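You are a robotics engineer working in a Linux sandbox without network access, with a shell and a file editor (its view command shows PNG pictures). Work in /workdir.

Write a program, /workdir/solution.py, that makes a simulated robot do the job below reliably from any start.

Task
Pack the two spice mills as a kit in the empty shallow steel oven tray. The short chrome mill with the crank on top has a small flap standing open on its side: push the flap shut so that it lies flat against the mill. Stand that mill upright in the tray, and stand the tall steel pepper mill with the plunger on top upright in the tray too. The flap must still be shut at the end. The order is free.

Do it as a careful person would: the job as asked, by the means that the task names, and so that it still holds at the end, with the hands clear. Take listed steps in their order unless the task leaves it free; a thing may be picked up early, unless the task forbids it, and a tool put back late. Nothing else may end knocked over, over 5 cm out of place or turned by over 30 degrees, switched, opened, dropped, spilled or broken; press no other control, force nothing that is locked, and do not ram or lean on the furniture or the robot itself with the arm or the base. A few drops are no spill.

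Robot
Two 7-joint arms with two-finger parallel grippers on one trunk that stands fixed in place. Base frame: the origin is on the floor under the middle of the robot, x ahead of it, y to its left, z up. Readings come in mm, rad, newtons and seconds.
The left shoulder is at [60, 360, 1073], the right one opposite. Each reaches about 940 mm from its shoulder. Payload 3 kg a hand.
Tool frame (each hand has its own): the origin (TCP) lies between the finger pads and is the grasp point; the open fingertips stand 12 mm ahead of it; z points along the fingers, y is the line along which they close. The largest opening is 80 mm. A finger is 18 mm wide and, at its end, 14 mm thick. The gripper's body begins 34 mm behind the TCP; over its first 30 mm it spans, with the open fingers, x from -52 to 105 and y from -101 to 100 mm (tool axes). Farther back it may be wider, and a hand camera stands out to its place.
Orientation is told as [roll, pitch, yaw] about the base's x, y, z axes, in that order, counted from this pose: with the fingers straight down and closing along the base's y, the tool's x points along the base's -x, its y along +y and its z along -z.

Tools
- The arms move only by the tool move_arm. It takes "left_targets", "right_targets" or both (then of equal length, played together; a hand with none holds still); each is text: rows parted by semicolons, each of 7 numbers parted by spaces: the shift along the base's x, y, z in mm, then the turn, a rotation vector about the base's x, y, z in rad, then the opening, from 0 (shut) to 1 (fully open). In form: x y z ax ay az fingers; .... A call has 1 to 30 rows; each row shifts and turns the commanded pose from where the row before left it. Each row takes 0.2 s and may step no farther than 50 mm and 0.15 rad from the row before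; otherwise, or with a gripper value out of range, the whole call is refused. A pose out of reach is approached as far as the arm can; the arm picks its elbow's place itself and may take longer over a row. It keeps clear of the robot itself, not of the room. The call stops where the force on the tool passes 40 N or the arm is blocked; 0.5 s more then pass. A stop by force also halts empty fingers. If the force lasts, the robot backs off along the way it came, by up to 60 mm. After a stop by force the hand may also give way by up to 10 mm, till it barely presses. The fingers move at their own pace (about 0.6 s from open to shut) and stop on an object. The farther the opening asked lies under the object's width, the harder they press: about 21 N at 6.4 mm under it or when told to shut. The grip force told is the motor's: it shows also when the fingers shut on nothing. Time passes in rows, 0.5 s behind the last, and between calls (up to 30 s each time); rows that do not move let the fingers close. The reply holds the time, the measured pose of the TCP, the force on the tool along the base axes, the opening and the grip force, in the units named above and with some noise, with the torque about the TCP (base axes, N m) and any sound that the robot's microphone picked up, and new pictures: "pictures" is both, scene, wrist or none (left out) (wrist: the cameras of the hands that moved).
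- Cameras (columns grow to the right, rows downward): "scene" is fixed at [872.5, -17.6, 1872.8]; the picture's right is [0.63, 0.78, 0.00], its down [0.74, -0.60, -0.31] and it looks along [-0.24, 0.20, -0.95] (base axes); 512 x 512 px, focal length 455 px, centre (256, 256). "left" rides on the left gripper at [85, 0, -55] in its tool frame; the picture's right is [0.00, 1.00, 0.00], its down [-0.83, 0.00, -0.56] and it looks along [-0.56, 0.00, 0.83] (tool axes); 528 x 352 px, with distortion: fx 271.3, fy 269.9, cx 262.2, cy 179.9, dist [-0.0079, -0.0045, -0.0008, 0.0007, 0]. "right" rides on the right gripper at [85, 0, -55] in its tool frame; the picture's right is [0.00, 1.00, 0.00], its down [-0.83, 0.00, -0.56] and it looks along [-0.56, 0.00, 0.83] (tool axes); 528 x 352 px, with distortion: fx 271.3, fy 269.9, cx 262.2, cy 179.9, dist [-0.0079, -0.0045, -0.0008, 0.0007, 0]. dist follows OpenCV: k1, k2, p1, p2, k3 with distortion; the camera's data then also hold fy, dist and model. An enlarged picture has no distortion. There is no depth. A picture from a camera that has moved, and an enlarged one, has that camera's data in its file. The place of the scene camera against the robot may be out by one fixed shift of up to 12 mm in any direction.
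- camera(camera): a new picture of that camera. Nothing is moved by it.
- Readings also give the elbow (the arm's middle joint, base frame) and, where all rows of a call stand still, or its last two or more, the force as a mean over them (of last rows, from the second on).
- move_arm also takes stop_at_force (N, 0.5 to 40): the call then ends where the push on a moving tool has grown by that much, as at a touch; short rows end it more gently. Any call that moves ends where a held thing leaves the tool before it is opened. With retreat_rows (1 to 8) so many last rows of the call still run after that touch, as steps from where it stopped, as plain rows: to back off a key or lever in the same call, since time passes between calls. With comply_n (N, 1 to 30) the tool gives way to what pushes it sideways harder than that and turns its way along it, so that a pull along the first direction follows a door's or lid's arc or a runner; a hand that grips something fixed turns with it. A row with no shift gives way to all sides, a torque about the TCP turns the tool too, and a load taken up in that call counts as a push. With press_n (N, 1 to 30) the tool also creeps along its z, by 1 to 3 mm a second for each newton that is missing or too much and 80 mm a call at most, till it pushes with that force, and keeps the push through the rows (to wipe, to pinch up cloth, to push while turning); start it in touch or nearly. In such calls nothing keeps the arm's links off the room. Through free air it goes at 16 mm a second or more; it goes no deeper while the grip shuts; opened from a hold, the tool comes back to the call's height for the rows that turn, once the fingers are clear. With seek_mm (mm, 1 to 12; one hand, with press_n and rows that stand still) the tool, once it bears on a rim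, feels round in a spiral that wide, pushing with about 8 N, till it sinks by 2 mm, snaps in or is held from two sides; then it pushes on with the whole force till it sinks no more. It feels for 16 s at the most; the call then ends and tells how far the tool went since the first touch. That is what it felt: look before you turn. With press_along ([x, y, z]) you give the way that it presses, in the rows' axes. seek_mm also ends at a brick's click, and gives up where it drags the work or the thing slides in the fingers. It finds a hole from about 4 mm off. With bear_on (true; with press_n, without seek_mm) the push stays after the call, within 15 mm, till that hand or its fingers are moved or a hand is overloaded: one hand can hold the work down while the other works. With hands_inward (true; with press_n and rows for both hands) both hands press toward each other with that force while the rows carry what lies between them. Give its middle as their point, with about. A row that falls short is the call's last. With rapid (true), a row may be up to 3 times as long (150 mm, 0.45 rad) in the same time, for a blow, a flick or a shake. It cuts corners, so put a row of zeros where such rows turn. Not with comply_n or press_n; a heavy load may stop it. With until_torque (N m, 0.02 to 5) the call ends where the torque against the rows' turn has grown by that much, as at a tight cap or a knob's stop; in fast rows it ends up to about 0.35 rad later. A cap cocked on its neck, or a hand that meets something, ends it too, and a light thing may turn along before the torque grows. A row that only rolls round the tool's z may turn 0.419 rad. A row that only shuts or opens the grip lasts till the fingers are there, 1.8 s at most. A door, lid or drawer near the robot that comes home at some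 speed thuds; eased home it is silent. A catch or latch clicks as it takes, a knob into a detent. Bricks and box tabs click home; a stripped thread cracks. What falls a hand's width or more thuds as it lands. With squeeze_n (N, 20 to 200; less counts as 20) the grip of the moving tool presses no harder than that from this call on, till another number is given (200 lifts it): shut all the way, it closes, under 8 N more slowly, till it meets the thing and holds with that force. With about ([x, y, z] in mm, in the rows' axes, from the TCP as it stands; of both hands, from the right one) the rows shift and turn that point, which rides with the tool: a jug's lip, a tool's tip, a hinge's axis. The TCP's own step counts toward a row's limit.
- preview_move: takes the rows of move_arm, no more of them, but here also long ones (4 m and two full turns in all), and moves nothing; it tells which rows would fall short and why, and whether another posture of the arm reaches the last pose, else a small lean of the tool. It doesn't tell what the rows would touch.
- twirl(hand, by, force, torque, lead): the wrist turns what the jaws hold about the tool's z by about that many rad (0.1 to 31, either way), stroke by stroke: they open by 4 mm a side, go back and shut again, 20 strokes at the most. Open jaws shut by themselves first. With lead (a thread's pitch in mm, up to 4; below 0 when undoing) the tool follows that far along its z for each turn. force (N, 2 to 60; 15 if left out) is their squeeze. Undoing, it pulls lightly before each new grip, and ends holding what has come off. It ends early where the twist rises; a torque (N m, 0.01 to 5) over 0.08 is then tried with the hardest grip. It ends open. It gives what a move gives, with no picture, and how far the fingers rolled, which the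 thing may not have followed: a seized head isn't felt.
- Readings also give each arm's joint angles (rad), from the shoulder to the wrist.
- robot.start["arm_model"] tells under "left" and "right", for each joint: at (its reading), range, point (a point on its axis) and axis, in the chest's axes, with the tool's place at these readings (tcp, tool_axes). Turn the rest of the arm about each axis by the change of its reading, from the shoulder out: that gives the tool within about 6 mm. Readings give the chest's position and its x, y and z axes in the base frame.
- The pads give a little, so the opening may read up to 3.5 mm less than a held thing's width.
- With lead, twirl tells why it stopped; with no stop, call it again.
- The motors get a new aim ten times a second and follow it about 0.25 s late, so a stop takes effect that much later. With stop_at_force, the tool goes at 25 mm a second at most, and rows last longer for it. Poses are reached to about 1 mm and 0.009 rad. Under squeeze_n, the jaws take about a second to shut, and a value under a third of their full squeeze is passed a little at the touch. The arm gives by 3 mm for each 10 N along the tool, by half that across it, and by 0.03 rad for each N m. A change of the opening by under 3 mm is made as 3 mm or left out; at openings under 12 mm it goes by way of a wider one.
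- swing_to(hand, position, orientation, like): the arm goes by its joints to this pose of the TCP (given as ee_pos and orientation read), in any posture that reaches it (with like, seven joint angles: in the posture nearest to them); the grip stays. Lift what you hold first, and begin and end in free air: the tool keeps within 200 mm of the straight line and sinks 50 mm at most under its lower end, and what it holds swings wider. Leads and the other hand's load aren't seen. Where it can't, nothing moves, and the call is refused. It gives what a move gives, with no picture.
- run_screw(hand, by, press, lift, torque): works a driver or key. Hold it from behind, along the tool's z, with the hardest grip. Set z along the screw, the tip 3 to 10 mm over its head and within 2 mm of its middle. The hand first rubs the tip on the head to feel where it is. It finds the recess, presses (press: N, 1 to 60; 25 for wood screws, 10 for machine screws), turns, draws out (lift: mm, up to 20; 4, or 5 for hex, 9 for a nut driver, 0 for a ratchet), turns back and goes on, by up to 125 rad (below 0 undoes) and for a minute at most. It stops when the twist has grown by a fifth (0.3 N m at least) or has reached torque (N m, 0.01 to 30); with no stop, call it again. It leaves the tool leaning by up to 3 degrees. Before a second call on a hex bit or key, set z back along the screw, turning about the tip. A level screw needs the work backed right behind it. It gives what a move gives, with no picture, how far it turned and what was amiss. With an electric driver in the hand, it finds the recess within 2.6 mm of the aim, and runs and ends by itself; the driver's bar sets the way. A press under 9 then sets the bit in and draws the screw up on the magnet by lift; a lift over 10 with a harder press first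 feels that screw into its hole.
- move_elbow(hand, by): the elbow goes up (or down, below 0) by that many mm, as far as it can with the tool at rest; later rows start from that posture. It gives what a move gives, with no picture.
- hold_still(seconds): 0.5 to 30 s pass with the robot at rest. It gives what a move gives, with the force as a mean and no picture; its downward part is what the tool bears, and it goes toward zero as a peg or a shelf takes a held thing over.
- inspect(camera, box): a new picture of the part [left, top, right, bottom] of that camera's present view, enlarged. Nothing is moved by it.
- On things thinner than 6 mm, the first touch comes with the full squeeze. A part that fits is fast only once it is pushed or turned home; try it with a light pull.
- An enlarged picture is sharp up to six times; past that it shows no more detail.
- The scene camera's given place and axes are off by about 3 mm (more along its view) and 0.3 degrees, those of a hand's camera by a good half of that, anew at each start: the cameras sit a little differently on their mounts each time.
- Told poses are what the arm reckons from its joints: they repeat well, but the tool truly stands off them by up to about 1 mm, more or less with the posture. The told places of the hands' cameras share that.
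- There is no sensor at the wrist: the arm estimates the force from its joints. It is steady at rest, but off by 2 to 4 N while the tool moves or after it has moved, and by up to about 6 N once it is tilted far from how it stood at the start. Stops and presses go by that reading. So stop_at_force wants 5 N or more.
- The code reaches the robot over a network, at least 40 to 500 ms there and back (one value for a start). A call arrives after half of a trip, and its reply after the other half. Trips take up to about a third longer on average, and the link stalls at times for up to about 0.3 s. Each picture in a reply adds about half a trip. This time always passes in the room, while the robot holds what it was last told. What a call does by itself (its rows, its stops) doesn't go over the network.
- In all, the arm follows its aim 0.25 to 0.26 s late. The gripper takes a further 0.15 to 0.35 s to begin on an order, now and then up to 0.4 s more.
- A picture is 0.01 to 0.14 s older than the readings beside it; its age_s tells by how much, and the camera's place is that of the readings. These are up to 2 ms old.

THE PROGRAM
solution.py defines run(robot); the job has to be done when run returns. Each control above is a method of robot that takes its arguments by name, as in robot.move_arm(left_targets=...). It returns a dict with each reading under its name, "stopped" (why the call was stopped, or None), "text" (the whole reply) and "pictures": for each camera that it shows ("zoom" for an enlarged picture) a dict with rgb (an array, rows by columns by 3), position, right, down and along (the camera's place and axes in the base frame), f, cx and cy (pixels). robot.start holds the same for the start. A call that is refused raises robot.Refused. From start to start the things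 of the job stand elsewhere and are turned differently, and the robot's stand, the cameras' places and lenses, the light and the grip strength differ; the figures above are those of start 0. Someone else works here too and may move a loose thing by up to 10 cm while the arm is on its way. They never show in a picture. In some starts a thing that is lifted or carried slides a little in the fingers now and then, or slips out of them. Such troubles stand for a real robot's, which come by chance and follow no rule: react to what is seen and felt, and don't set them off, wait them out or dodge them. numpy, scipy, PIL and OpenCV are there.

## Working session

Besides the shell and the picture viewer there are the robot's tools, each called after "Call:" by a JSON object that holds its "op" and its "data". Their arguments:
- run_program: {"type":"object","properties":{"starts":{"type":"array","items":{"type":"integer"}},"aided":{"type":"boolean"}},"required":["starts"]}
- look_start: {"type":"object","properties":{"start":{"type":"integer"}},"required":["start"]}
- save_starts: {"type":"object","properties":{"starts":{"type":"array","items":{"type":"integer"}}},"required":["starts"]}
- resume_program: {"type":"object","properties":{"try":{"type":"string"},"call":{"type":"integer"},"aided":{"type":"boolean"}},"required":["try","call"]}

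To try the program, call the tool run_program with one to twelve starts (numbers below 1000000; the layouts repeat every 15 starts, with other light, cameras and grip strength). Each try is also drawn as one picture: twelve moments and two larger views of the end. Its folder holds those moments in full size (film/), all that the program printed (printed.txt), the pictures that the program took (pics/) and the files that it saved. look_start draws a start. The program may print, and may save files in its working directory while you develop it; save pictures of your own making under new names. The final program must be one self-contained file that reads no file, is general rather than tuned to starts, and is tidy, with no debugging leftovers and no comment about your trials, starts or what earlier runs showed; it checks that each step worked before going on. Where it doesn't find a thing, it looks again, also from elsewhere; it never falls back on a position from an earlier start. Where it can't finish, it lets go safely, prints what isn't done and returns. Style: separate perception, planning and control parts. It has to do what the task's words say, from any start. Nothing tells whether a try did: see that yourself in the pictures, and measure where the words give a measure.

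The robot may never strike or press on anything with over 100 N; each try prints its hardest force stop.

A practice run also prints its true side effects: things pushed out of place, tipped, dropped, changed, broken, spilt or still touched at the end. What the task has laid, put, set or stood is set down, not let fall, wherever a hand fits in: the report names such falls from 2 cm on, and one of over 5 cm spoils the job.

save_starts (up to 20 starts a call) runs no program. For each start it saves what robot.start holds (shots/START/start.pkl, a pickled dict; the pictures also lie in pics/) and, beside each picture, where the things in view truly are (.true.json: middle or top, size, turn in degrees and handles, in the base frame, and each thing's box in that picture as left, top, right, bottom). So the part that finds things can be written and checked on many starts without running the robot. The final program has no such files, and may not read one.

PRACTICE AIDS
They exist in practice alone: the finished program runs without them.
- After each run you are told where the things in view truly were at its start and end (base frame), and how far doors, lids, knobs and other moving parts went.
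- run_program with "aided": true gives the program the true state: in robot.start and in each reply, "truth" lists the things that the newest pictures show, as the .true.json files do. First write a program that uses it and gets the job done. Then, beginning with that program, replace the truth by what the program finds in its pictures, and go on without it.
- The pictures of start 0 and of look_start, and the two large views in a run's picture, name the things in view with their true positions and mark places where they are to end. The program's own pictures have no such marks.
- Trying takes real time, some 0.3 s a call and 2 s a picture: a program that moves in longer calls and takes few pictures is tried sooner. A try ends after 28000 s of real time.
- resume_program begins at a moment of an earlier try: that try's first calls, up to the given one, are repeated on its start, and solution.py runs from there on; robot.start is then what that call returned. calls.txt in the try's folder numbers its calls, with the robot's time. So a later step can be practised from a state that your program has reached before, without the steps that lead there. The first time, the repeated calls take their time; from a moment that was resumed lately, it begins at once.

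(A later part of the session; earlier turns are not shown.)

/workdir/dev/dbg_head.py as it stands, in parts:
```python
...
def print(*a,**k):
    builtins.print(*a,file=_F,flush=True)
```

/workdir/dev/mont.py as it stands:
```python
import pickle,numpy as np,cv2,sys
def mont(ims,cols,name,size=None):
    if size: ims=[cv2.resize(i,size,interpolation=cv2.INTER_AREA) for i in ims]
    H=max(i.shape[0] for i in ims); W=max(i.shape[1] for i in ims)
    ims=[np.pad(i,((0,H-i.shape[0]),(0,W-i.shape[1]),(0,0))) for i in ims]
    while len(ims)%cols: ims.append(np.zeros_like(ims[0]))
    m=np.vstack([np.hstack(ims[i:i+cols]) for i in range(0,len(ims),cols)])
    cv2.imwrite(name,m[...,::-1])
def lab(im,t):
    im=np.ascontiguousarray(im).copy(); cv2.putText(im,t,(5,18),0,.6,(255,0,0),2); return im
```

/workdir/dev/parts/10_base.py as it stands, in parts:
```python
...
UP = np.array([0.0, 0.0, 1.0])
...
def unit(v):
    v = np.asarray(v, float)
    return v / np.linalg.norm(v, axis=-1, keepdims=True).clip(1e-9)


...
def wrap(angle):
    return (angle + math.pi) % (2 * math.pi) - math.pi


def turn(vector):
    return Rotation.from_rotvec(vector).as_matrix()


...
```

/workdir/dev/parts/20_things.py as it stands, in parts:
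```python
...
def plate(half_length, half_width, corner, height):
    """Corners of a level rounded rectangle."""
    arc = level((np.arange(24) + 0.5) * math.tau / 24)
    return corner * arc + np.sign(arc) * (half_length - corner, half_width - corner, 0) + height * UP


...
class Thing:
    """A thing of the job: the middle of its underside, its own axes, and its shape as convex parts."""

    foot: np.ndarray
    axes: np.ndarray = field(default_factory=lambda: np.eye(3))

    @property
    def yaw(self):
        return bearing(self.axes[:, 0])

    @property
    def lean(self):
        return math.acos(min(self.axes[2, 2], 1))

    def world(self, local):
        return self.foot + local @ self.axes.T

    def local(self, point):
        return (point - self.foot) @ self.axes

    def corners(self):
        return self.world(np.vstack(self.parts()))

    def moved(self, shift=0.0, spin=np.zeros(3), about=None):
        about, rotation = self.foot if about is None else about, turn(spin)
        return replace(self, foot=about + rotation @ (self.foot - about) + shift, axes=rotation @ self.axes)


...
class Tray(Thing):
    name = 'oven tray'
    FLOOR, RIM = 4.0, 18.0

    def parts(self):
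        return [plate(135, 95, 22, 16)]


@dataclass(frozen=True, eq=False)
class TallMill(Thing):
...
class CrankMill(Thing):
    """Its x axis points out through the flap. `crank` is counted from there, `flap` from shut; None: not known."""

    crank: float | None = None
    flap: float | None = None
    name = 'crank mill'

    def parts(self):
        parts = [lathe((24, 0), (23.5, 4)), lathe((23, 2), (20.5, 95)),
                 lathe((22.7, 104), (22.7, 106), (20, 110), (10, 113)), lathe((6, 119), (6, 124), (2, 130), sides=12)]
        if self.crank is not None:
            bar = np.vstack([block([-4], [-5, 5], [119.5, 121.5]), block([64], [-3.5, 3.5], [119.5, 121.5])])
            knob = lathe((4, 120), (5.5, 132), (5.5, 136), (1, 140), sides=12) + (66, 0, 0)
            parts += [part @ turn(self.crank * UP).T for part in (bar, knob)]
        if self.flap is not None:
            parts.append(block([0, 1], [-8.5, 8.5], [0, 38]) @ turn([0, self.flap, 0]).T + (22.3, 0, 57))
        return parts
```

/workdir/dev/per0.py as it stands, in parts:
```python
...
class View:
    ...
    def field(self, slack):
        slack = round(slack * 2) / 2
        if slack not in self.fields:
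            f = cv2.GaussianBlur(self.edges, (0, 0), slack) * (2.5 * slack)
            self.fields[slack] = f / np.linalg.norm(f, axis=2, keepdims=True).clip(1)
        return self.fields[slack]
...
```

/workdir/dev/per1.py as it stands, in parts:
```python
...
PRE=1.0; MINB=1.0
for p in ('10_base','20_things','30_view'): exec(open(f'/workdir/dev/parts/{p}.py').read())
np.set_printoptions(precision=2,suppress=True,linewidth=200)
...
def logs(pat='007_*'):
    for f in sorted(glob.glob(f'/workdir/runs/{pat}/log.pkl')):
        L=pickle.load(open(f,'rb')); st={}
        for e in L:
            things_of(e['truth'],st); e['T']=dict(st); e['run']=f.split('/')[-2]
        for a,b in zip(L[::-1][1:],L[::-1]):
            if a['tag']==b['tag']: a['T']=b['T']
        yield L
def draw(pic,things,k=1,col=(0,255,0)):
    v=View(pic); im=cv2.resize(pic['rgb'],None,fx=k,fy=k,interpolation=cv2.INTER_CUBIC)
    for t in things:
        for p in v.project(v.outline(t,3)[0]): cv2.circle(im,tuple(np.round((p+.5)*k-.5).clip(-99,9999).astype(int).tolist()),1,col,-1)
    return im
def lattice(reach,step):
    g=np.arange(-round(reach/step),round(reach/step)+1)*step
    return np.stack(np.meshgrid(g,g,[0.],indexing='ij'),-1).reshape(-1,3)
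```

```bash
cd /workdir/dev; python3 - <<'E'
s=open('parts/20_things.py').read()
s=s.replace("""    name = 'oven tray'
    FLOOR, RIM = 4.0, 18.0

    def parts(self):
        return [plate(135, 95, 22, 16)]
""","""    name = 'oven tray'
    solid = False
    FLOOR, RIM = 4.0, 18.0

    def parts(self):
        return [plate(135, 95, 22, 15.5), plate(122, 82, 13, self.FLOOR)]
""").replace("""    axes: np.ndarray = field(default_factory=lambda: np.eye(3))
""","""    axes: np.ndarray = field(default_factory=lambda: np.eye(3))
    solid = True
""")
open('parts/20_things.py','w').write(s)
E
cat > parts/30_view.py <<'E'


class View:
    """One picture: its camera, and the thin edges in it with their directions."""

    def __init__(self, picture):
        rgb, (cx, cy) = picture['rgb'], (picture['cx'] - 0.5, picture['cy'] - 0.5)
        lens = np.array([[picture['f'], 0, cx], [0, picture.get('fy', picture['f']), cy], [0, 0, 1]])
        self.size = rgb.shape[1::-1]
        if 'dist' in picture:
            maps = cv2.initUndistortRectifyMap(lens, np.array(picture['dist'], float), None, lens, self.size, cv2.CV_32FC2)
            rgb = cv2.remap(rgb, *maps, cv2.INTER_CUBIC, borderMode=cv2.BORDER_REPLICATE)
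        self.eye = np.array(picture['position'], float)
        self.axes = np.array([picture[key] for key in ('right', 'down', 'along')], float)
        self.matrix = lens @ self.axes
        self.focal = picture['f']
        self.edges = self._edges(rgb)
        self.fields = {}

    @staticmethod
    def _edges(rgb):
        """Cosine and sine of twice the normal's angle on each edge pixel, whatever the light."""
        light = np.log(cv2.GaussianBlur(rgb.astype(np.float32), (0, 0), PRE) + 25)
        light -= cv2.GaussianBlur(light, (0, 0), 4)
        gx, gy = (cv2.Scharr(light, cv2.CV_32F, *order) / 32 for order in ((1, 0), (0, 1)))
        channel = (gx ** 2 + gy ** 2).argmax(2)[..., None]
        gx, gy = (np.take_along_axis(g, channel, 2)[..., 0] for g in (gx, gy))
        power = gx ** 2 + gy ** 2
        noise = max(2.5 * math.sqrt(np.median(power)), 0.005)
        thin = cv2.Canny(*((g * 100 / noise).astype(np.int16) for g in (gx, gy)), 50, 100, L2gradient=True) > 0
        return np.dstack([gx ** 2 - gy ** 2, 2 * gx * gy]) * (thin / (power + noise ** 2))[..., None]

    def _field(self, blur):
        if blur not in self.fields:
            spread = cv2.GaussianBlur(self.edges, (0, 0), blur) * (2.5 * blur)
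            self.fields[blur] = spread / np.linalg.norm(spread, axis=2, keepdims=True).clip(1)
        return self.fields[blur]

    def project(self, points):
        d = (points - self.eye) @ self.matrix.T
        return d[..., :2] / d[..., 2:].clip(1)

    def shows(self, points):
        at = self.project(points)
        return np.all((at > 0) & (at < self.size), -1)

    def scale(self, point):
        """Pixels per mm at a point."""
        return self.focal / max((point - self.eye) @ self.axes[2], 30)

    def support(self, outline, shifts, slack):
        """How well edges within `slack` mm back each point of an outline, for each shift: 0 by chance, 1 at best."""
        points, tangents = outline
        t = unit(self.project(points + tangents) - self.project(points)).astype(np.float32)
        own, moved = ((a @ self.matrix.T).T.astype(np.float32) for a in (points - self.eye, shifts))
        u, v, depth = own[:, None, :] + moved[:, :, None]
        depth = depth.clip(1)
        blur = max(round(2 * slack * self.scale(points.mean(0))) / 2, MINB)
        found = cv2.remap(self._field(blur), u / depth, v / depth, cv2.INTER_LINEAR)
        return found[..., 0] * (t[:, 1] ** 2 - t[:, 0] ** 2) - found[..., 1] * (2 * t[:, 0] * t[:, 1])

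    def outline(self, thing, spacing):
        """Points and tangents along the outlines of a thing's parts, without what nearer parts hide."""
        parts = sorted((thing.world(part) for part in thing.parts()), key=lambda p: np.linalg.norm(p.mean(0) - self.eye))
        sight = parts[len(parts) // 2].mean(0) - self.eye
        side = unit(np.cross(sight, self.axes[1]))
        frame = np.array([side, np.cross(unit(sight), side), sight / (sight @ sight)])

        def flat(points):
            d = (points - self.eye) @ frame.T
            return (d[:, :2] / d[:, 2:].clip(0.01)).astype(np.float32)

        hulls, points, tangents = [], [], []
        for part in parts:
            loop = part[cv2.convexHull(flat(part), returnPoints=False)[:, 0]]
            loop = np.vstack([loop, loop[:1]])
            hull = flat(loop)
            run = np.r_[0, np.cumsum(np.linalg.norm(np.diff(hull, axis=0), axis=1))]
            marks = np.arange(spacing / 2, run[-1], spacing)
            rim = np.stack([np.interp(marks, run, column) for column in loop.T], 1)
            seen, at = np.ones(len(rim), bool), flat(rim)
            for normals, offsets in hulls:
                seen &= (at @ normals.T - offsets).max(1) > 0.3
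            if thing.solid:
                normals = unit(np.diff(hull, axis=0))[:, ::-1] * (1, -1)
                hulls.append((normals, (normals * hull[1:]).sum(1)))
            points.append(rim[seen])
            tangents.append(unit(np.diff(loop, axis=0))[np.searchsorted(run, marks) - 1][seen])
        return np.concatenate(points), np.concatenate(tangents)
E
cat > t4.py <<'E'
from per1 import *
import per1
from scipy import ndimage
def sweep(view, thing, reach, step):
    tiles=int(2*reach/step/25)+1; tile=lattice(12*step,step)
    out=np.zeros((tiles,25,tiles,25),np.float32)
    for i,j in np.ndindex(tiles,tiles):
        t=thing.moved(25*step*np.array([i-(tiles-1)/2,j-(tiles-1)/2,0]))
        if not view.shows(t.foot+UP*60+tile[::12]).any(): continue
        o=view.outline(t,SP*step)
        sup=view.support(o,tile,SL*step).mean(1)
        seen=view.shows(o[0][::len(o[0])//6]+tile[:,None]).mean(1)
        out[i,:,j]=(sup-BASE*seen).reshape(25,25)
    return out.reshape(25*tiles,-1)
def candidates(views,variants,reach,step,n=4):
    total=np.array([sum(ndimage.maximum_filter(sweep(v,t,reach,step),DIL if step<6 else 3).clip(-.1) for v in views) for t in variants])
    total=ndimage.gaussian_filter(total,(0,.8,.8))
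    best,which=total.max(0),total.argmax(0); out=[]
    for _ in range(n):
        i,j=np.unravel_index(best.argmax(),best.shape)
        out.append((variants[which[i,j]].moved(step*np.array([i-(len(best)-1)/2,j-(len(best)-1)/2,0])),best[i,j]))
        best[max(i-9,0):i+10,max(j-9,0):j+10]=-9
    return out
SP,SL,BASE,DIL=1.5,.5,.25,5
if __name__=='__main__':
  for a in sys.argv[2:]: exec(a); per1.PRE=PRE; per1.MINB=MINB
  R={0:[],1:[],2:[]}; t0=time.time()
  for L in logs(sys.argv[1]):
    for tag in ('rest','end'):
        E=[e for e in L if e['tag']==tag and 'zoom' not in e]
        if not E: continue
        V=[View(e['pic']) for e in E]; T=E[-1]['T']; sc=E[0]['pic']; ctr=sc['position']+sc['along']*(900-sc['position'][2])/sc['along'][2]
        for i,var,reach,step in ((0,[CrankMill(ctr)],490,4),(1,[TallMill(ctr)],490,4),(2,[Tray(ctr,turn(UP*a)) for a in np.radians(np.arange(0,180,6))],290,8)):
            C=candidates(V,var,reach,step); d=[np.linalg.norm((c.foot-T[i].foot)[:2]) for c,_ in C]
            k=int(np.argmin(d)); ok=d[k]<25
            other=max(s for (c,s),x in zip(C,d) if x>25)
            R[i].append((k if ok else 9,C[k][1] if ok else 0,other,d[k]))
            if not ok or k: print(E[0]['run'],tag,i,[(c.foot[:2].round(),round(float(s),2)) for c,s in C],T[i].foot)
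  for i in R:
    a=np.array(R[i]); print(i,len(a),'rank',np.bincount(a[:,0].astype(int)),'true',np.percentile(a[:,1],[0,10,50]),'false',np.percentile(a[:,2],[50,90,100]),'margin',np.percentile(a[:,1]-a[:,2],[0,10,50]),'err',np.percentile(a[:,3],[50,100]))
  print(time.time()-t0)
E
export OMP_NUM_THREADS=1 OPENBLAS_NUM_THREADS=1; (python3 t4.py '007_*' > o0.txt 2>&1 & python3 t4.py '007_*' PRE=0.7 > o1.txt 2>&1; wait); cat o0.txt o1.txt
```

```text
007_start100079 end 0 [(array([658., -97.]), 0.23), (array([674.,  35.]), 0.18), (array([914.,  35.]), 0.04), (array([990., 611.]), 0.02)] [674.  32. 904.]
007_start1500 rest 0 [(array([ 800., -215.]), 0.36), (array([660., 389.]), 0.15), (array([1012., -339.]), 0.12), (array([964.,  37.]), 0.04)] [665. 385. 900.]
007_start200181 rest 0 [(array([ 797., -165.]), 0.24), (array([773., 419.]), 0.21), (array([961.,  91.]), 0.09), (array([ 977., -233.]), -0.03)] [771. 415. 900.]
007_start2701 rest 0 [(array([ 704., -269.]), 0.46), (array([ 732., -325.]), 0.13), (array([560., 187.]), 0.13), (array([ 912., -389.]), 0.1)] [555. 191. 900.]
007_start300296 rest 0 [(array([683., 307.]), 0.37), (array([239., 779.]), 0.28), (array([-133.,  -25.]), 0.07), (array([475., 947.]), 0.03)] [242. 776. 900.]
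007_start300296 end 0 [(array([447., 371.]), 0.19), (array([411., 503.]), 0.17), (array([ 59., -13.]), 0.02), (array([-133.,  -25.]), 0.01)] [409. 501. 904.]
007_start4413 rest 0 [(array([ 698., -265.]), 0.36), (array([722., 323.]), 0.26), (array([862., -13.]), 0.17), (array([ 902., -369.]), 0.11)] [723. 321. 900.]
007_start4413 end 0 [(array([862., -13.]), 0.16), (array([562., -41.]), 0.13), (array([ 902., -369.]), 0.12), (array([590.,  87.]), 0.11)] [589.  86. 904.]
007_start7746 rest 0 [(array([ 797., -156.]), 0.34), (array([769., 420.]), 0.31), (array([1001., -272.]), 0.05), (array([965.,  88.]), 0.03)] [771. 415. 900.]
007_start7746 end 0 [(array([717.,  80.]), 0.38), (array([717., 216.]), 0.26), (array([965.,  92.]), 0.02), (array([1061.,  572.]), 0.0)] [715. 208. 904.]
007_start8857 end 0 [(array([571., -79.]), 0.16), (array([ 911., -335.]), 0.15), (array([579.,  57.]), 0.13), (array([ 103., -371.]), 0.01)] [577.  53. 904.]
0 23 rank [12  8  2  1] true [0.11 0.13 0.26] false [0.21 0.37 0.46] margin [-0.34 -0.12  0.  ] err [4.75 7.78]
1 23 rank [23] true [0.52 0.57 0.77] false [0.02 0.12 0.29] margin [0.35 0.51 0.71] err [3.66 9.56]
2 23 rank [23] true [1.09 1.23 1.41] false [0.29 0.4  0.44] margin [0.8  1.   1.19] err [4.69 6.22]
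141.86382365226746
007_start100079 end 0 [(array([658., -93.]), 0.27), (array([674.,  35.]), 0.24), (array([914.,  35.]), 0.08), (array([ 954., -317.]), 0.05)] [674.  32. 904.]
007_start1500 rest 0 [(array([ 800., -215.]), 0.42), (array([660., 389.]), 0.21), (array([1008., -335.]), 0.16), (array([964.,  37.]), 0.01)] [665. 385. 900.]
007_start200181 rest 0 [(array([ 797., -165.]), 0.28), (array([773., 419.]), 0.25), (array([961.,  87.]), 0.14), (array([809.,  63.]), -0.02)] [771. 415. 900.]
007_start2701 rest 0 [(array([ 704., -269.]), 0.5), (array([ 732., -325.]), 0.17), (array([560., 187.]), 0.15), (array([ 912., -389.]), 0.13)] [555. 191. 900.]
007_start300296 rest 0 [(array([679., 311.]), 0.45), (array([239., 779.]), 0.36), (array([-133.,  -25.]), 0.07), (array([475., 947.]), 0.01)] [242. 776. 900.]
007_start4413 rest 0 [(array([ 698., -265.]), 0.43), (array([722., 323.]), 0.41), (array([862., -13.]), 0.15), (array([ 902., -369.]), 0.13)] [723. 321. 900.]
007_start4413 end 0 [(array([562., -37.]), 0.19), (array([590.,  87.]), 0.16), (array([862., -13.]), 0.16), (array([ 898., -365.]), 0.14)] [589.  86. 904.]
007_start7746 end 0 [(array([713.,  80.]), 0.42), (array([717., 216.]), 0.35), (array([965.,  92.]), 0.04), (array([1065.,  576.]), -0.0)] [715. 208. 904.]
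0 23 rank [15  7  1] true [0.15 0.17 0.34] false [0.27 0.43 0.5 ] margin [-0.35 -0.09  0.04] err [4.75 9.56]
1 23 rank [23] true [0.65 0.69 0.87] false [0.02 0.12 0.29] margin [0.46 0.62 0.82] err [3.66 7.35]
2 23 rank [23] true [1.13 1.26 1.47] false [0.29 0.42 0.47] margin [0.8  1.   1.23] err [4.69 6.22]
144.72994780540466
```

```bash
cd /workdir/dev; sed -i 's/(0, 0), PRE)/(0, 0), 0.8)/; s/, MINB)/, 1.0)/' parts/30_view.py; cat > parts/40_find.py <<'E'


CHANCE = 0.25


def lattice(reach, step):
    """Level shifts on a square grid."""
    ticks = step * np.arange(-round(reach / step), round(reach / step) + 1)
    return np.stack(np.meshgrid(ticks, ticks, [0.0], indexing='ij'), -1).reshape(-1, 3)


def angles(first, last, step):
    return np.radians(np.arange(first, last + step / 2, step))


class Fit:
    """A thing fitted to several views. Each view may shift it a little, as no camera sits just where it is told."""

    def __init__(self, views, thing):
        self.views, self.thing = views, thing
        self.shifts = np.zeros((len(views), 3))
        self.scores = np.zeros(len(views))

    def choose(self, variants, reach, step):
        """Takes the variant of the thing that most edges speak for."""
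        grid, trials = lattice(reach, step), []
        for variant in variants:
            evidence, shifts, scores = 0.0, [], []
            for view, shift in zip(self.views, self.shifts):
                outline = view.outline(variant.moved(shift), max(2 * step, 2))
                totals = view.support(outline, grid, max(0.6 * step, 0.7)).sum(1)
                seen = view.shows(outline[0] + grid[totals.argmax()])
                evidence += totals.max() - CHANCE * seen.sum()
                shifts.append(shift + grid[totals.argmax()])
                scores.append(totals.max() / max(seen.sum(), 0.7 * len(seen)))
            trials.append((evidence, variant, np.array(shifts), np.array(scores)))
        _, self.thing, self.shifts, self.scores = max(trials, key=lambda trial: trial[0])

    def spun(self, limit, step):
        axis = self.thing.axes[:, 2]
        return [self.thing.moved(spin=angle * axis) for angle in angles(-limit, limit, step)]

    def result(self):
        """The thing where the views that show it well put it, near and steep ones counting most."""
        foot = self.thing.foot
        errors = np.array([1 + 0.006 * np.sum((view.eye - foot) ** 2) / (view.eye - foot)[2] for view in self.views])
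        weights = (self.scores - 0.7 * self.scores.max()).clip(1e-6) / errors ** 2
        weights *= np.linalg.norm(self.shifts - self.shifts[weights.argmax()], axis=1) < 22
        return self.thing.moved(weights @ self.shifts / weights.sum())


def fit_upright(views, guess, reach, turned):
    """Fits a thing that stands within `reach` mm of the guess; with `turned`, at any turn."""
    fit = Fit(views, guess)
    if isinstance(guess, TallMill):
        fit.choose([guess], reach, 2)
    elif isinstance(guess, Tray):
        fit.choose(fit.spun(8, 2), reach, 3)
        fit.choose(fit.spun(1.5, 0.5), 3, 1)
    else:
        known = guess.crank is not None
        if not known:
            fit.thing = replace(guess, crank=CrankMill.CRANK)
        fit.choose(fit.spun(180 if turned else 12, 6), reach, 2)
        fit.choose(fit.spun(4, 1), 2, 1)
        if not known:
            mill = fit.thing
            fit.choose([replace(mill, flap=0.0)] + [
                replace(mill.moved(spin=angle * UP), crank=mill.crank - angle, flap=CrankMill.OPEN)
                for angle in angles(-180, 176, 4)], 0, 1)
        fit.choose([replace(fit.thing, flap=angle) for angle in angles(0, 60, 5)], 0, 1)
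    fit.choose([fit.thing], 1.5, 0.5)
    return fit
E
python3 - <<'E'
s=open('parts/20_things.py').read()
s=s.replace("""    name = 'crank mill'
""","""    name = 'crank mill'
    CRANK, OPEN = math.radians(-38), math.radians(40)
""")
open('parts/20_things.py','w').write(s)
s=open('per1.py').read().replace("'30_view')","'30_view','40_find')")
s=s[:s.index('def lattice')]
open('per1.py','w').write(s)
E
cat > t5.py <<'E'
from per1 import *
rng=np.random.default_rng(0); R={}; t0=time.time()
for L in logs(sys.argv[1]):
    for tag in ('rest','end','hover0','look0','front0','entry','back0','after0','hover1','look1','front1','back1','after1'):
        for i in (0,1):
          if tag not in('rest','end') and i!=(int(tag[-1]) if tag!='entry' else 0): continue
          for z in (True,False):
            E=[e for e in L if e['tag']==tag and (e.get('zoom')==i if z else 'zoom' not in e) and (tag in('rest','end') or e['cam']!='scene')]
            if not E or E[-1]['T'][f'tilt{i}']>3 or (not z and tag in('rest','end')): continue
            V=[View(e['pic']) for e in E]; T=E[-1]['T'][i]; g=T.moved(np.r_[rng.uniform(-8,8,2),0],UP*rng.uniform(-.1,.1))
            if i==0 and tag=='rest': g=CrankMill(g.foot)
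            f=fit_upright(V,g,20,tag=='rest'); r=f.result()
            row=[f.scores.max(),f.scores.mean(),np.linalg.norm(r.foot-T.foot)]
            if i==0: row+=[abs(np.degrees(wrap(r.yaw-T.yaw))),abs(np.degrees(wrap(r.yaw+r.crank-T.yaw-T.crank))),abs(np.degrees(r.flap-T.flap))]
            R.setdefault((i,tag,z),[]).append(row)
            if tag in('rest','end','look0','look1') and z:
                g=(TallMill if i==0 else CrankMill)(g.foot); f=fit_upright(V,g,20,True); R.setdefault((1-i,'FALSE '+tag,z),[]).append([f.scores.max(),f.scores.mean()])
            if i==0 and max(row[3:])>12 or row[2]>8: print(E[0]['run'],tag,z,np.array(row))
for k in sorted(R):
    a=np.array(R[k]); print(k,len(a),'min',a.min(0)[:2],'med',np.median(a,0),'max',a.max(0))
print(time.time()-t0)
E
export OMP_NUM_THREADS=1 OPENBLAS_NUM_THREADS=1; python3 t5.py '007_*'
```

```text
007_start100079 rest True [ 0.78  0.61 10.    0.    0.    0.  ]
007_start1500 rest True [0.8  0.63 9.53 1.   1.   0.  ]
007_start200181 front0 False [ 0.56  0.56  2.02  1.17  1.17 20.  ]
007_start200181 back0 False [ 0.58  0.58  2.78  1.18  1.18 60.  ]
007_start4413 hover0 False [ 0.54  0.54  1.42  0.01  0.01 40.  ]
007_start4413 look0 True [ 0.64  0.64  2.98  1.27  1.27 40.  ]
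007_start7746 rest True [ 0.83  0.62 10.91  1.    1.    0.  ]
007_start7746 end True [0.82 0.61 9.06 0.79 0.79 0.  ]
007_start7746 end True [0.96 0.74 8.83]
007_start9968 front0 False [ 0.54  0.54  1.11  7.72  7.72 20.  ]
(0, 'FALSE end', True) 11 min [0.24 0.24] med [0.31 0.27] max [0.38 0.3 ]
(0, 'FALSE look1', True) 11 min [0.25 0.25] med [0.31 0.31] max [0.32 0.32]
(0, 'FALSE rest', True) 12 min [0.26 0.23] med [0.32 0.25] max [0.42 0.3 ]
(0, 'after0', False) 11 min [0.46 0.46] med [0.52 0.52 1.79 0.44 0.44 0.  ] max [0.58 0.58 5.01 1.47 1.47 5.  ]
(0, 'after0', True) 11 min [0.49 0.49] med [0.57 0.57 1.2  1.   1.   0.  ] max [ 0.74  0.74  4.17  4.69  4.69 10.  ]
(0, 'back0', False) 12 min [0.58 0.58] med [0.67 0.67 1.6  1.15 1.15 5.  ] max [ 0.84  0.84  3.76  4.82  4.82 60.  ]
(0, 'end', True) 11 min [0.67 0.58] med [0.79 0.62 3.72 0.5  0.5  0.  ] max [0.85 0.64 9.06 1.15 1.15 5.  ]
(0, 'entry', False) 12 min [0.41 0.41] med [0.74 0.74 1.58 0.64 0.64 0.  ] max [0.85 0.85 2.82 1.82 1.82 5.  ]
(0, 'front0', False) 12 min [0.54 0.54] med [0.71 0.71 2.   1.22 1.22 0.  ] max [ 0.76  0.76  3.43  7.72  7.72 20.  ]
(0, 'hover0', False) 12 min [0.4 0.4] med [0.54 0.54 1.5  0.36 0.36 5.  ] max [ 0.64  0.64  3.41  1.06  1.06 40.  ]
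(0, 'hover0', True) 12 min [0.6 0.6] med [0.66 0.66 1.6  0.55 0.55 0.  ] max [0.72 0.72 2.94 2.37 2.37 5.  ]
(0, 'look0', False) 12 min [0.47 0.47] med [0.55 0.55 1.7  0.59 0.59 0.  ] max [0.64 0.64 3.64 1.69 1.69 5.  ]
(0, 'look0', True) 12 min [0.52 0.52] med [0.63 0.63 1.75 1.34 1.34 0.  ] max [ 0.78  0.78  3.25  2.58  2.58 40.  ]
(0, 'rest', True) 12 min [0.76 0.6 ] med [0.82 0.62 5.49 0.5  0.5  0.  ] max [ 0.87  0.66 10.91  1.    1.    5.  ]
(1, 'FALSE end', True) 11 min [0.26 0.17] med [0.42 0.22] max [0.48 0.27]
(1, 'FALSE look0', True) 12 min [0.1 0.1] med [0.18 0.18] max [0.31 0.31]
(1, 'FALSE rest', True) 12 min [0.2  0.11] med [0.29 0.17] max [0.38 0.22]
(1, 'after1', False) 11 min [0.55 0.55] med [0.63 0.63 1.71] max [0.71 0.71 3.03]
(1, 'after1', True) 11 min [0.61 0.61] med [0.79 0.79 1.68] max [0.88 0.88 3.01]
(1, 'back1', False) 11 min [0.59 0.59] med [0.7  0.7  2.06] max [0.82 0.82 3.23]
(1, 'end', True) 11 min [0.83 0.71] med [0.91 0.74 3.76] max [0.96 0.76 8.83]
(1, 'front1', False) 11 min [0.6 0.6] med [0.72 0.72 2.01] max [0.84 0.84 3.62]
(1, 'hover1', False) 11 min [0.54 0.54] med [0.62 0.62 1.88] max [0.68 0.68 3.92]
(1, 'hover1', True) 11 min [0.66 0.66] med [0.73 0.73 1.82] max [0.79 0.79 3.48]
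(1, 'look1', False) 11 min [0.58 0.58] med [0.66 0.66 1.91] max [0.7 0.7 3.5]
(1, 'look1', True) 11 min [0.65 0.65] med [0.7  0.7  1.89] max [0.88 0.88 3.56]
(1, 'rest', True) 12 min [0.84 0.71] med [0.9  0.76 3.9 ] max [0.98 0.79 6.27]
84.36672735214233
```

```bash
cd /workdir/dev; cat >> parts/40_find.py <<'E'


def fit_held(view, expected, grip, across):
    """Fits a mill that may have slid down between the pads at `grip`, or swung about the line `across` them."""
    fit = Fit([view], expected)

    def slid(drops, swings, about):
        return [fit.thing.moved(-drop * UP).moved(spin=swing * about, about=grip) for drop in drops for swing in swings]

    fit.choose(slid(np.arange(-4, 46, 4), angles(-12, 12, 4), across), 4, 2)
    for _ in range(2):
        fit.choose(slid(np.arange(-2, 3), angles(-2, 2, 1), across), 1.5, 0.75)
        fit.choose(slid([0], angles(-4, 4, 1), np.cross(across, UP)), 3, 0.75)
        fit.choose(fit.spun(4, 2), 0, 0.75)
    return fit
E
cat > t6.py <<'E'
from per1 import *
HAND_CAMERA_AT = np.array([85.0, 0.0, -55.0])
HAND_CAMERA_AXES = unit([[0, 1, 0], [-0.827, 0, -0.563], [-0.563, 0, 0.827]])
R={}; t0=time.time(); ims=[]
for L in logs(sys.argv[1]):
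    for i in (0,1):
        E={e['tag'][:-1]:e for e in L if e['tag'][-1]==str(i) and 'zoom' not in e and e['cam']!='scene'}
        if 'grip' not in E: continue
        def tool(v):
            ax=v.axes.T@HAND_CAMERA_AXES; ax=Rotation.from_matrix(ax).as_matrix(); return v.eye-ax@HAND_CAMERA_AT,ax
        v0=View(E['grip']['pic']); p0,a0=tool(v0); m0=E['grip']['T'][i]
        for tag in ('grip','lift','over','down'):
            v=View(E[tag]['pic']); p,a=tool(v); M=a@a0.T
            ex=replace(m0,foot=p+M@(m0.foot-p0),axes=M@m0.axes)
            f=fit_held(v,ex,p,a[:,1]); r=f.result(); T=E[tag]['T'][i]
            row=[f.scores[0],ex.foot[2]-r.foot[2],np.degrees(r.lean),np.linalg.norm((r.foot-ex.foot)[:2])]
            R.setdefault((i,tag),[]).append(row)
            if abs(row[1])>4 or row[2]>4: print(E[tag]['run'],i,tag,np.array(row),T.foot,r.foot,E[tag]['T'][f'tilt{i}'])
            if E[tag]['run'] in('007_start2701','007_start3302') and tag in('grip','over'): ims.append(draw(E[tag]['pic'],[r]))
for k in sorted(R):
    a=np.array(R[k]); print(k,len(a),'min',a.min(0)[:2],'med',np.median(a,0),'max',a.max(0))
print(time.time()-t0); mont(ims,3,'a.png')
E
export OMP_NUM_THREADS=1 OPENBLAS_NUM_THREADS=1; python3 t6.py '007_*'
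```

```text
007_start100079 0 grip [ 0.7  -6.47 13.88 25.99] [683. 301. 900.] [687.94 326.51 906.47] 0
007_start100079 0 lift [ 0.68 -6.37 13.84 25.38] [683. 301. 936.] [684.94 326.98 941.64] 0
007_start100079 1 grip [ 0.82 -1.03  8.06 25.69] [ 750. -210.  900.] [ 775.52 -212.94  901.03] 0
007_start1500 0 grip [ 0.92 -6.33  4.24  6.41] [665. 386. 900.] [671.24 384.52 906.33] 0
007_start1500 0 lift [ 0.92 -6.17  2.78  4.23] [664. 386. 935.] [668.31 384.93 941.56] 0
007_start1500 0 over [ 0.93 -6.07  1.63  1.52] [728. 221. 936.] [729.04 219.55 942.48] 0
007_start1500 0 down [ 0.92 -6.31  3.32  3.33] [727. 222. 904.] [731.47 222.12 910.19] 0
007_start200181 0 lift [ 0.59 -6.81 13.87 24.05] [771. 414. 935.] [791.53 402.33 942.19] 0
007_start200181 0 over [ 0.81  2.1   6.29 10.49] [714. 206. 936.] [722.31 199.34 934.08] 0
007_start2701 0 grip [ 0.92 -4.97  1.    3.59] [554. 192. 900.] [552.68 188.66 904.97] 0
007_start2701 0 lift [ 0.91 -4.96  0.55  3.59] [554. 192. 935.] [552.68 189.14 940.17] 0
007_start2701 0 over [ 0.78 -4.94  5.07 15.89] [564.  34. 920.] [554.62  24.82 942.56] 7
007_start300296 0 grip [ 0.9  -6.03  3.16  6.12] [241. 776. 900.] [237.43 771.03 906.03] 0
007_start300296 0 lift [ 0.92 -5.07  3.27  5.45] [242. 776. 935.] [240.4  771.37 940.37] 0
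007_start300296 0 over [ 0.85 -6.04  3.87  7.75] [408. 500. 937.] [401.56 495.86 943.67] 0
007_start300296 0 down [ 0.89 -5.97  2.78  6.8 ] [409. 500. 904.] [402.71 499.   909.9 ] 0
007_start3302 0 grip [ 0.68 -8.04 12.99 22.64] [543. 331. 900.] [555.1  350.13 908.04] 0
007_start3302 0 lift [ 0.66 -8.05 13.22 22.74] [543. 331. 935.] [553.7  350.83 943.68] 0
007_start3302 0 over [ 0.73 -4.19  9.06 15.63] [554. -23. 938.] [567.57 -17.03 942.41] 0
007_start3302 0 down [ 0.74 -4.03  8.45 13.75] [555. -23. 904.] [566.57 -16.39 908.2 ] 0
007_start3302 1 lift [ 0.84 -3.59  4.17 11.23] [ 701. -161.  936.] [ 709.81 -153.9   939.54] 1
007_start3302 1 over [ 0.85 -3.59  4.19 10.83] [683. -47. 937.] [683.71 -35.81 940.21] 0
007_start4413 0 grip [ 0.89 -7.16  2.83  6.16] [723. 321. 900.] [727.98 317.38 907.16] 0
007_start4413 0 lift [ 0.87 -7.41  5.08 10.93] [723. 322. 935.] [732.95 317.88 943.46] 1
007_start4413 0 over [ 0.86 -7.15  2.61  6.61] [589.  86. 935.] [592.76  80.49 942.68] 0
007_start4413 0 down [ 0.86 -7.47  5.57 11.48] [589.  86. 904.] [598.48  79.46 911.57] 0
007_start5524 0 grip [ 0.64 -6.45 13.88 26.09] [593. 358. 900.] [594.32 384.06 906.45] 0
007_start5524 0 lift [ 0.63 -6.68 14.78 26.63] [593. 358. 935.] [592.95 385.34 941.95] 0
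007_start5524 0 over [ 0.7  -5.18 13.34 24.78] [654. 139. 936.] [664.09 162.67 941.92] 0
007_start5524 0 down [ 0.7  -5.12 13.14 24.74] [655. 139. 904.] [664.93 161.94 909.17] 0
007_start6635 0 grip [ 0.7  -3.67 11.3  20.66] [673. 388. 900.] [693.39 384.65 903.67] 0
007_start6635 0 lift [ 0.67 -3.46 10.26 20.07] [673. 388. 935.] [691.93 382.69 938.94] 1
007_start6635 0 down [ 0.67 -5.06 11.84 22.6 ] [761.  97. 904.] [781.76  89.82 909.28] 0
007_start6635 1 grip [ 0.83 -4.06  6.   20.53] [ 800. -260.  900.] [ 819.25 -267.15  904.06] 0
007_start6635 1 lift [ 0.82 -4.05  5.99 20.53] [ 800. -260.  936.] [ 819.54 -266.82  939.94] 0
007_start6635 1 over [ 0.78 -3.85  5.38 17.97] [735. -26. 937.] [753.09 -26.98 940.6 ] 1
007_start7746 0 grip [ 0.69 -0.51  5.65 11.64] [771. 415. 900.] [782.48 413.05 900.51] 0
007_start7746 0 lift [ 0.71 -0.09  8.2  15.7 ] [771. 415. 935.] [785.14 408.62 935.49] 0
007_start7746 0 over [ 0.77  1.4   5.29 11.09] [715. 208. 937.] [724.79 202.93 935.4 ] 0
007_start7746 0 down [0.76 1.56 4.13 8.92] [715. 208. 904.] [721.94 202.88 902.45] 0
007_start8857 0 grip [ 0.83 -7.77  8.59 15.81] [662. 377. 900.] [655.95 362.39 907.77] 0
007_start8857 0 lift [ 0.68 -8.31  5.3   9.33] [662. 376. 935.] [657.59 368.42 944.26] 0
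007_start8857 0 over [ 0.82 -6.39  6.89 12.92] [576.  53. 937.] [563.66  48.84 944.09] 0
007_start8857 0 down [ 0.85 -6.05  4.13  9.61] [577.  52. 904.] [566.7   51.58 909.76] 0
007_start8857 1 grip [ 0.87 -1.66  7.07 20.45] [ 700. -210.  900.] [ 720.36 -211.9   901.66] 0
007_start8857 1 over [ 0.87 -0.98  5.1  13.78] [571. -77. 935.] [584.64 -80.15 936.37] 0
007_start8857 1 down [ 0.86 -0.7   4.14 10.56] [572. -78. 904.] [582.06 -81.11 904.81] 0
007_start9968 1 grip [ 0.85 -0.45  9.   28.81] [ 750. -260.  900.] [ 774.81 -274.63  900.45] 0
007_start9968 1 lift [ 0.82 -0.44  8.98 28.81] [ 750. -260.  936.] [ 774.67 -274.09  937.02] 0
007_start9968 1 over [ 0.85 -1.4   8.99 28.58] [612.  17. 936.] [637.96   5.86 937.15] 0
007_start9968 1 down [ 0.82 -0.38  8.95 28.9 ] [611.  17. 904.] [636.31   2.62 904.45] 0
(0, 'down') 12 min [ 0.67 -7.47] med [ 0.8  -4.55  3.91  9.27] max [ 0.92  2.05 13.14 24.74]
(0, 'grip') 12 min [ 0.64 -8.04] med [ 0.78 -6.18  4.94  9.03] max [ 0.92  2.04 13.88 26.09]
(0, 'lift') 12 min [ 0.59 -8.31] med [ 0.69 -6.27  6.75 13.32] max [ 0.92 -0.05 14.78 26.63]
(0, 'over') 12 min [ 0.7  -7.15] med [ 0.8  -4.56  4.47  9.12] max [ 0.93  2.1  13.34 24.78]
(1, 'down') 11 min [ 0.82 -3.42] med [ 0.85 -0.7   1.57  4.63] max [ 0.9   3.06  8.95 28.9 ]
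(1, 'grip') 11 min [ 0.82 -4.06] med [ 0.85 -1.03  1.    5.06] max [ 0.92  2.9   9.   28.81]
(1, 'lift') 11 min [ 0.82 -4.05] med [ 0.85 -0.44  1.16  5.01] max [ 0.93  2.9   8.98 28.81]
(1, 'over') 11 min [ 0.78 -3.85] med [ 0.85 -1.    1.81  5.96] max [ 0.89  3.03  8.99 28.58]
58.90675354003906
```

View /workdir/dev/a.png

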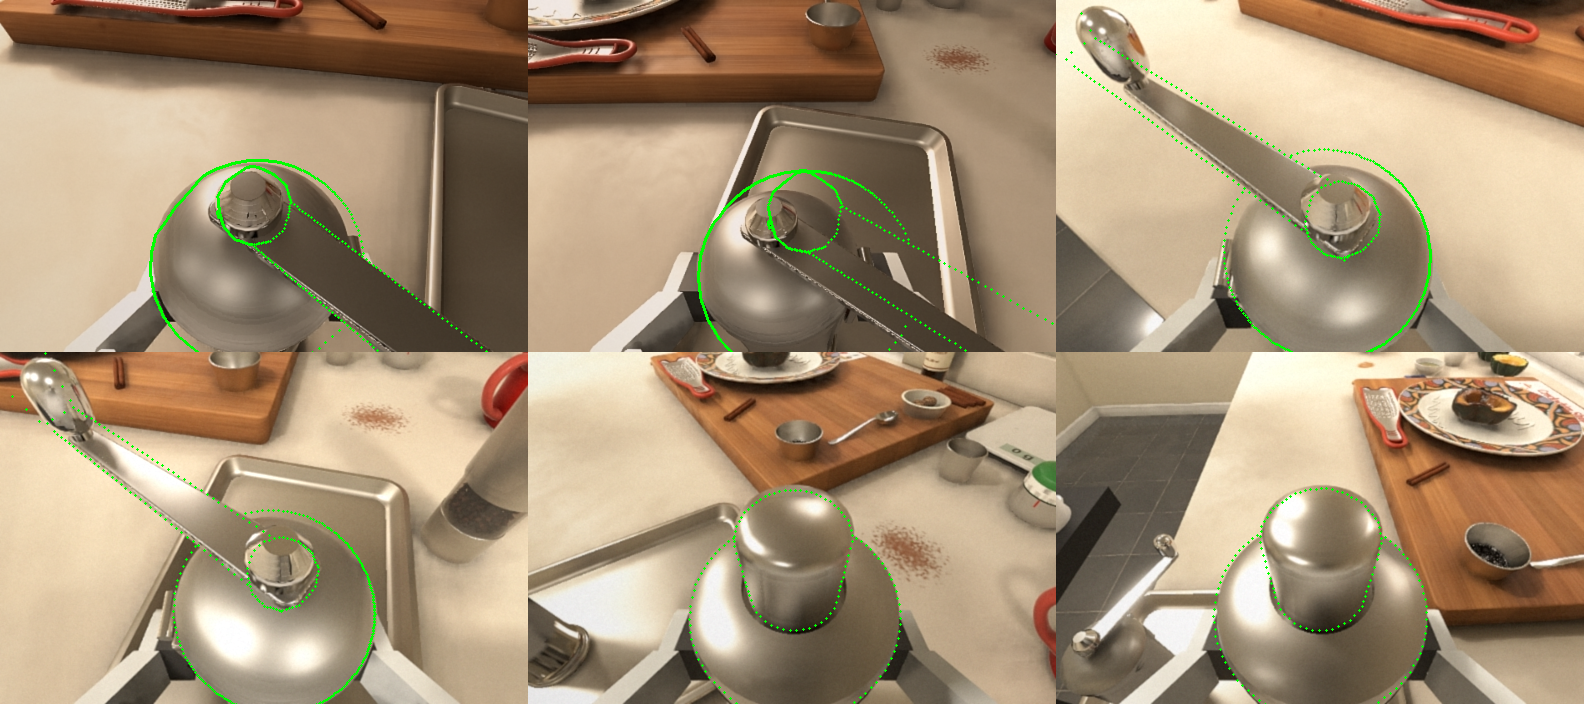

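```bash
cd /workdir/dev; python3 - <<'E'
s=open('parts/30_view.py').read()
s=s.replace("""            marks = np.arange(spacing / 2, run[-1], spacing)
""","""            marks = np.arange(0.5, run[-1] / spacing * nearness) * spacing / nearness
""").replace("""            hull = flat(loop)
""","""            hull, nearness = flat(loop), max((part.mean(0) - self.eye) @ frame[2], 0.05)
""")
s=s.replace("nearness","depth")
open('parts/30_view.py','w').write(s)
s=open('parts/40_find.py').read()
s=s[:s.index('def fit_held')]+'''def fit_held(view, expected):
    """Fits a mill that may have slid down between the pads, from close above."""
    fit = Fit([view], expected)
    fit.choose([expected.moved(-drop * UP) for drop in range(-6, 48, 2)], 10, 1)
    fit.choose([fit.thing.moved(-drop * UP) for drop in range(-2, 3)], 1, 0.5)
    return fit
'''
open('parts/40_find.py','w').write(s)
E
sed -i 's/fit_held(v,ex,p,a\[:,1\])/fit_held(v,ex)/' t6.py; export OMP_NUM_THREADS=1 OPENBLAS_NUM_THREADS=1; python3 t6.py '00[67]_*' | tail -30
```

```text
006_start7 0 grip [ 0.91 -7.    0.    4.5 ] [662. 377. 900.] [657.5 377.  907. ] 0
006_start7 0 lift [ 0.86 -8.    0.02  3.81] [662. 377. 936.] [658.12 375.56 943.6 ] 0
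006_start7 0 over [ 0.86 -7.    0.35  4.27] [576.  53. 936.] [572.2   55.27 942.53] 0
006_start7 0 down [ 0.9  -7.    0.29  4.12] [577.  52. 904.] [573.41  53.37 910.52] 0
006_start9 0 grip [ 0.93 -6.    0.    3.16] [571. 255. 900.] [570. 252. 906.] 0
006_start9 0 lift [ 0.92 -6.    0.08  3.16] [571. 255. 935.] [569.5  251.49 941.69] 0
006_start9 0 over [ 0.92 -6.    0.57  3.35] [643.  63. 936.] [642.02  59.75 942.5 ] 1
006_start9 0 down [ 0.9  -6.    0.24  4.03] [644.  63. 904.] [642.2   59.54 910.  ] 0
007_start2701 0 grip [ 0.93 -5.    0.    2.12] [554. 192. 900.] [552.5 190.5 905. ] 0
007_start2701 0 lift [ 0.93 -5.    0.45  2.83] [554. 192. 935.] [552.   190.48 940.22] 0
007_start2701 0 over [ 0.8  -5.    0.24 10.77] [564.  34. 920.] [556.06  31.84 942.62] 7
007_start2701 0 down [ 0.81 -6.    0.11 10.97] [565.  34. 904.] [557.    30.34 926.05] 6
007_start300296 0 grip [ 0.95 -5.    0.    3.54] [241. 776. 900.] [237.5 776.5 905. ] 0
007_start300296 0 lift [ 0.91 -5.    0.39  3.16] [242. 776. 935.] [238.47 777.71 940.3 ] 0
007_start300296 0 over [ 0.95 -5.    0.27  3.2 ] [408. 500. 937.] [405.61 502.   942.63] 0
007_start300296 0 down [ 0.93 -5.    0.23  3.61] [409. 500. 904.] [406.25 502.87 908.93] 0
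007_start8857 0 grip [ 0.89 -6.    0.    6.02] [662. 377. 900.] [656.  377.5 906. ] 0
007_start8857 0 lift [ 0.86 -5.    0.45  3.  ] [662. 376. 935.] [658.37 376.95 940.95] 0
007_start8857 0 over [ 0.88 -6.    0.59  4.92] [576.  53. 937.] [570.99  56.05 943.7 ] 0
007_start8857 0 down [ 0.91 -5.    0.14  5.41] [577.  52. 904.] [571.7   56.07 908.7 ] 0
(0, 'down') 24 min [ 0.63 -7.  ] med [ 0.81 -1.    0.19  1.58] max [ 0.93  2.    0.42 10.97]
(0, 'grip') 24 min [ 0.7 -7. ] med [ 0.82 -1.    0.    1.69] max [0.95 2.   0.   6.02]
(0, 'lift') 24 min [ 0.69 -8.  ] med [ 0.81 -1.    0.35  1.8 ] max [0.93 2.   0.77 3.81]
(0, 'over') 24 min [ 0.69 -7.  ] med [ 0.79 -1.    0.31  2.  ] max [ 0.95  2.    0.98 10.77]
(1, 'down') 23 min [ 0.66 -4.  ] med [0.74 0.   0.24 2.06] max [0.87 4.   0.63 3.64]
(1, 'grip') 23 min [ 0.67 -4.  ] med [0.75 0.   0.   2.06] max [0.89 4.   0.   3.5 ]
(1, 'lift') 23 min [ 0.64 -4.  ] med [0.75 0.   0.13 2.06] max [0.89 4.   0.64 3.5 ]
(1, 'over') 23 min [ 0.64 -4.  ] med [0.74 0.   0.33 2.06] max [0.87 4.   0.73 3.64]
38.185559034347534
```

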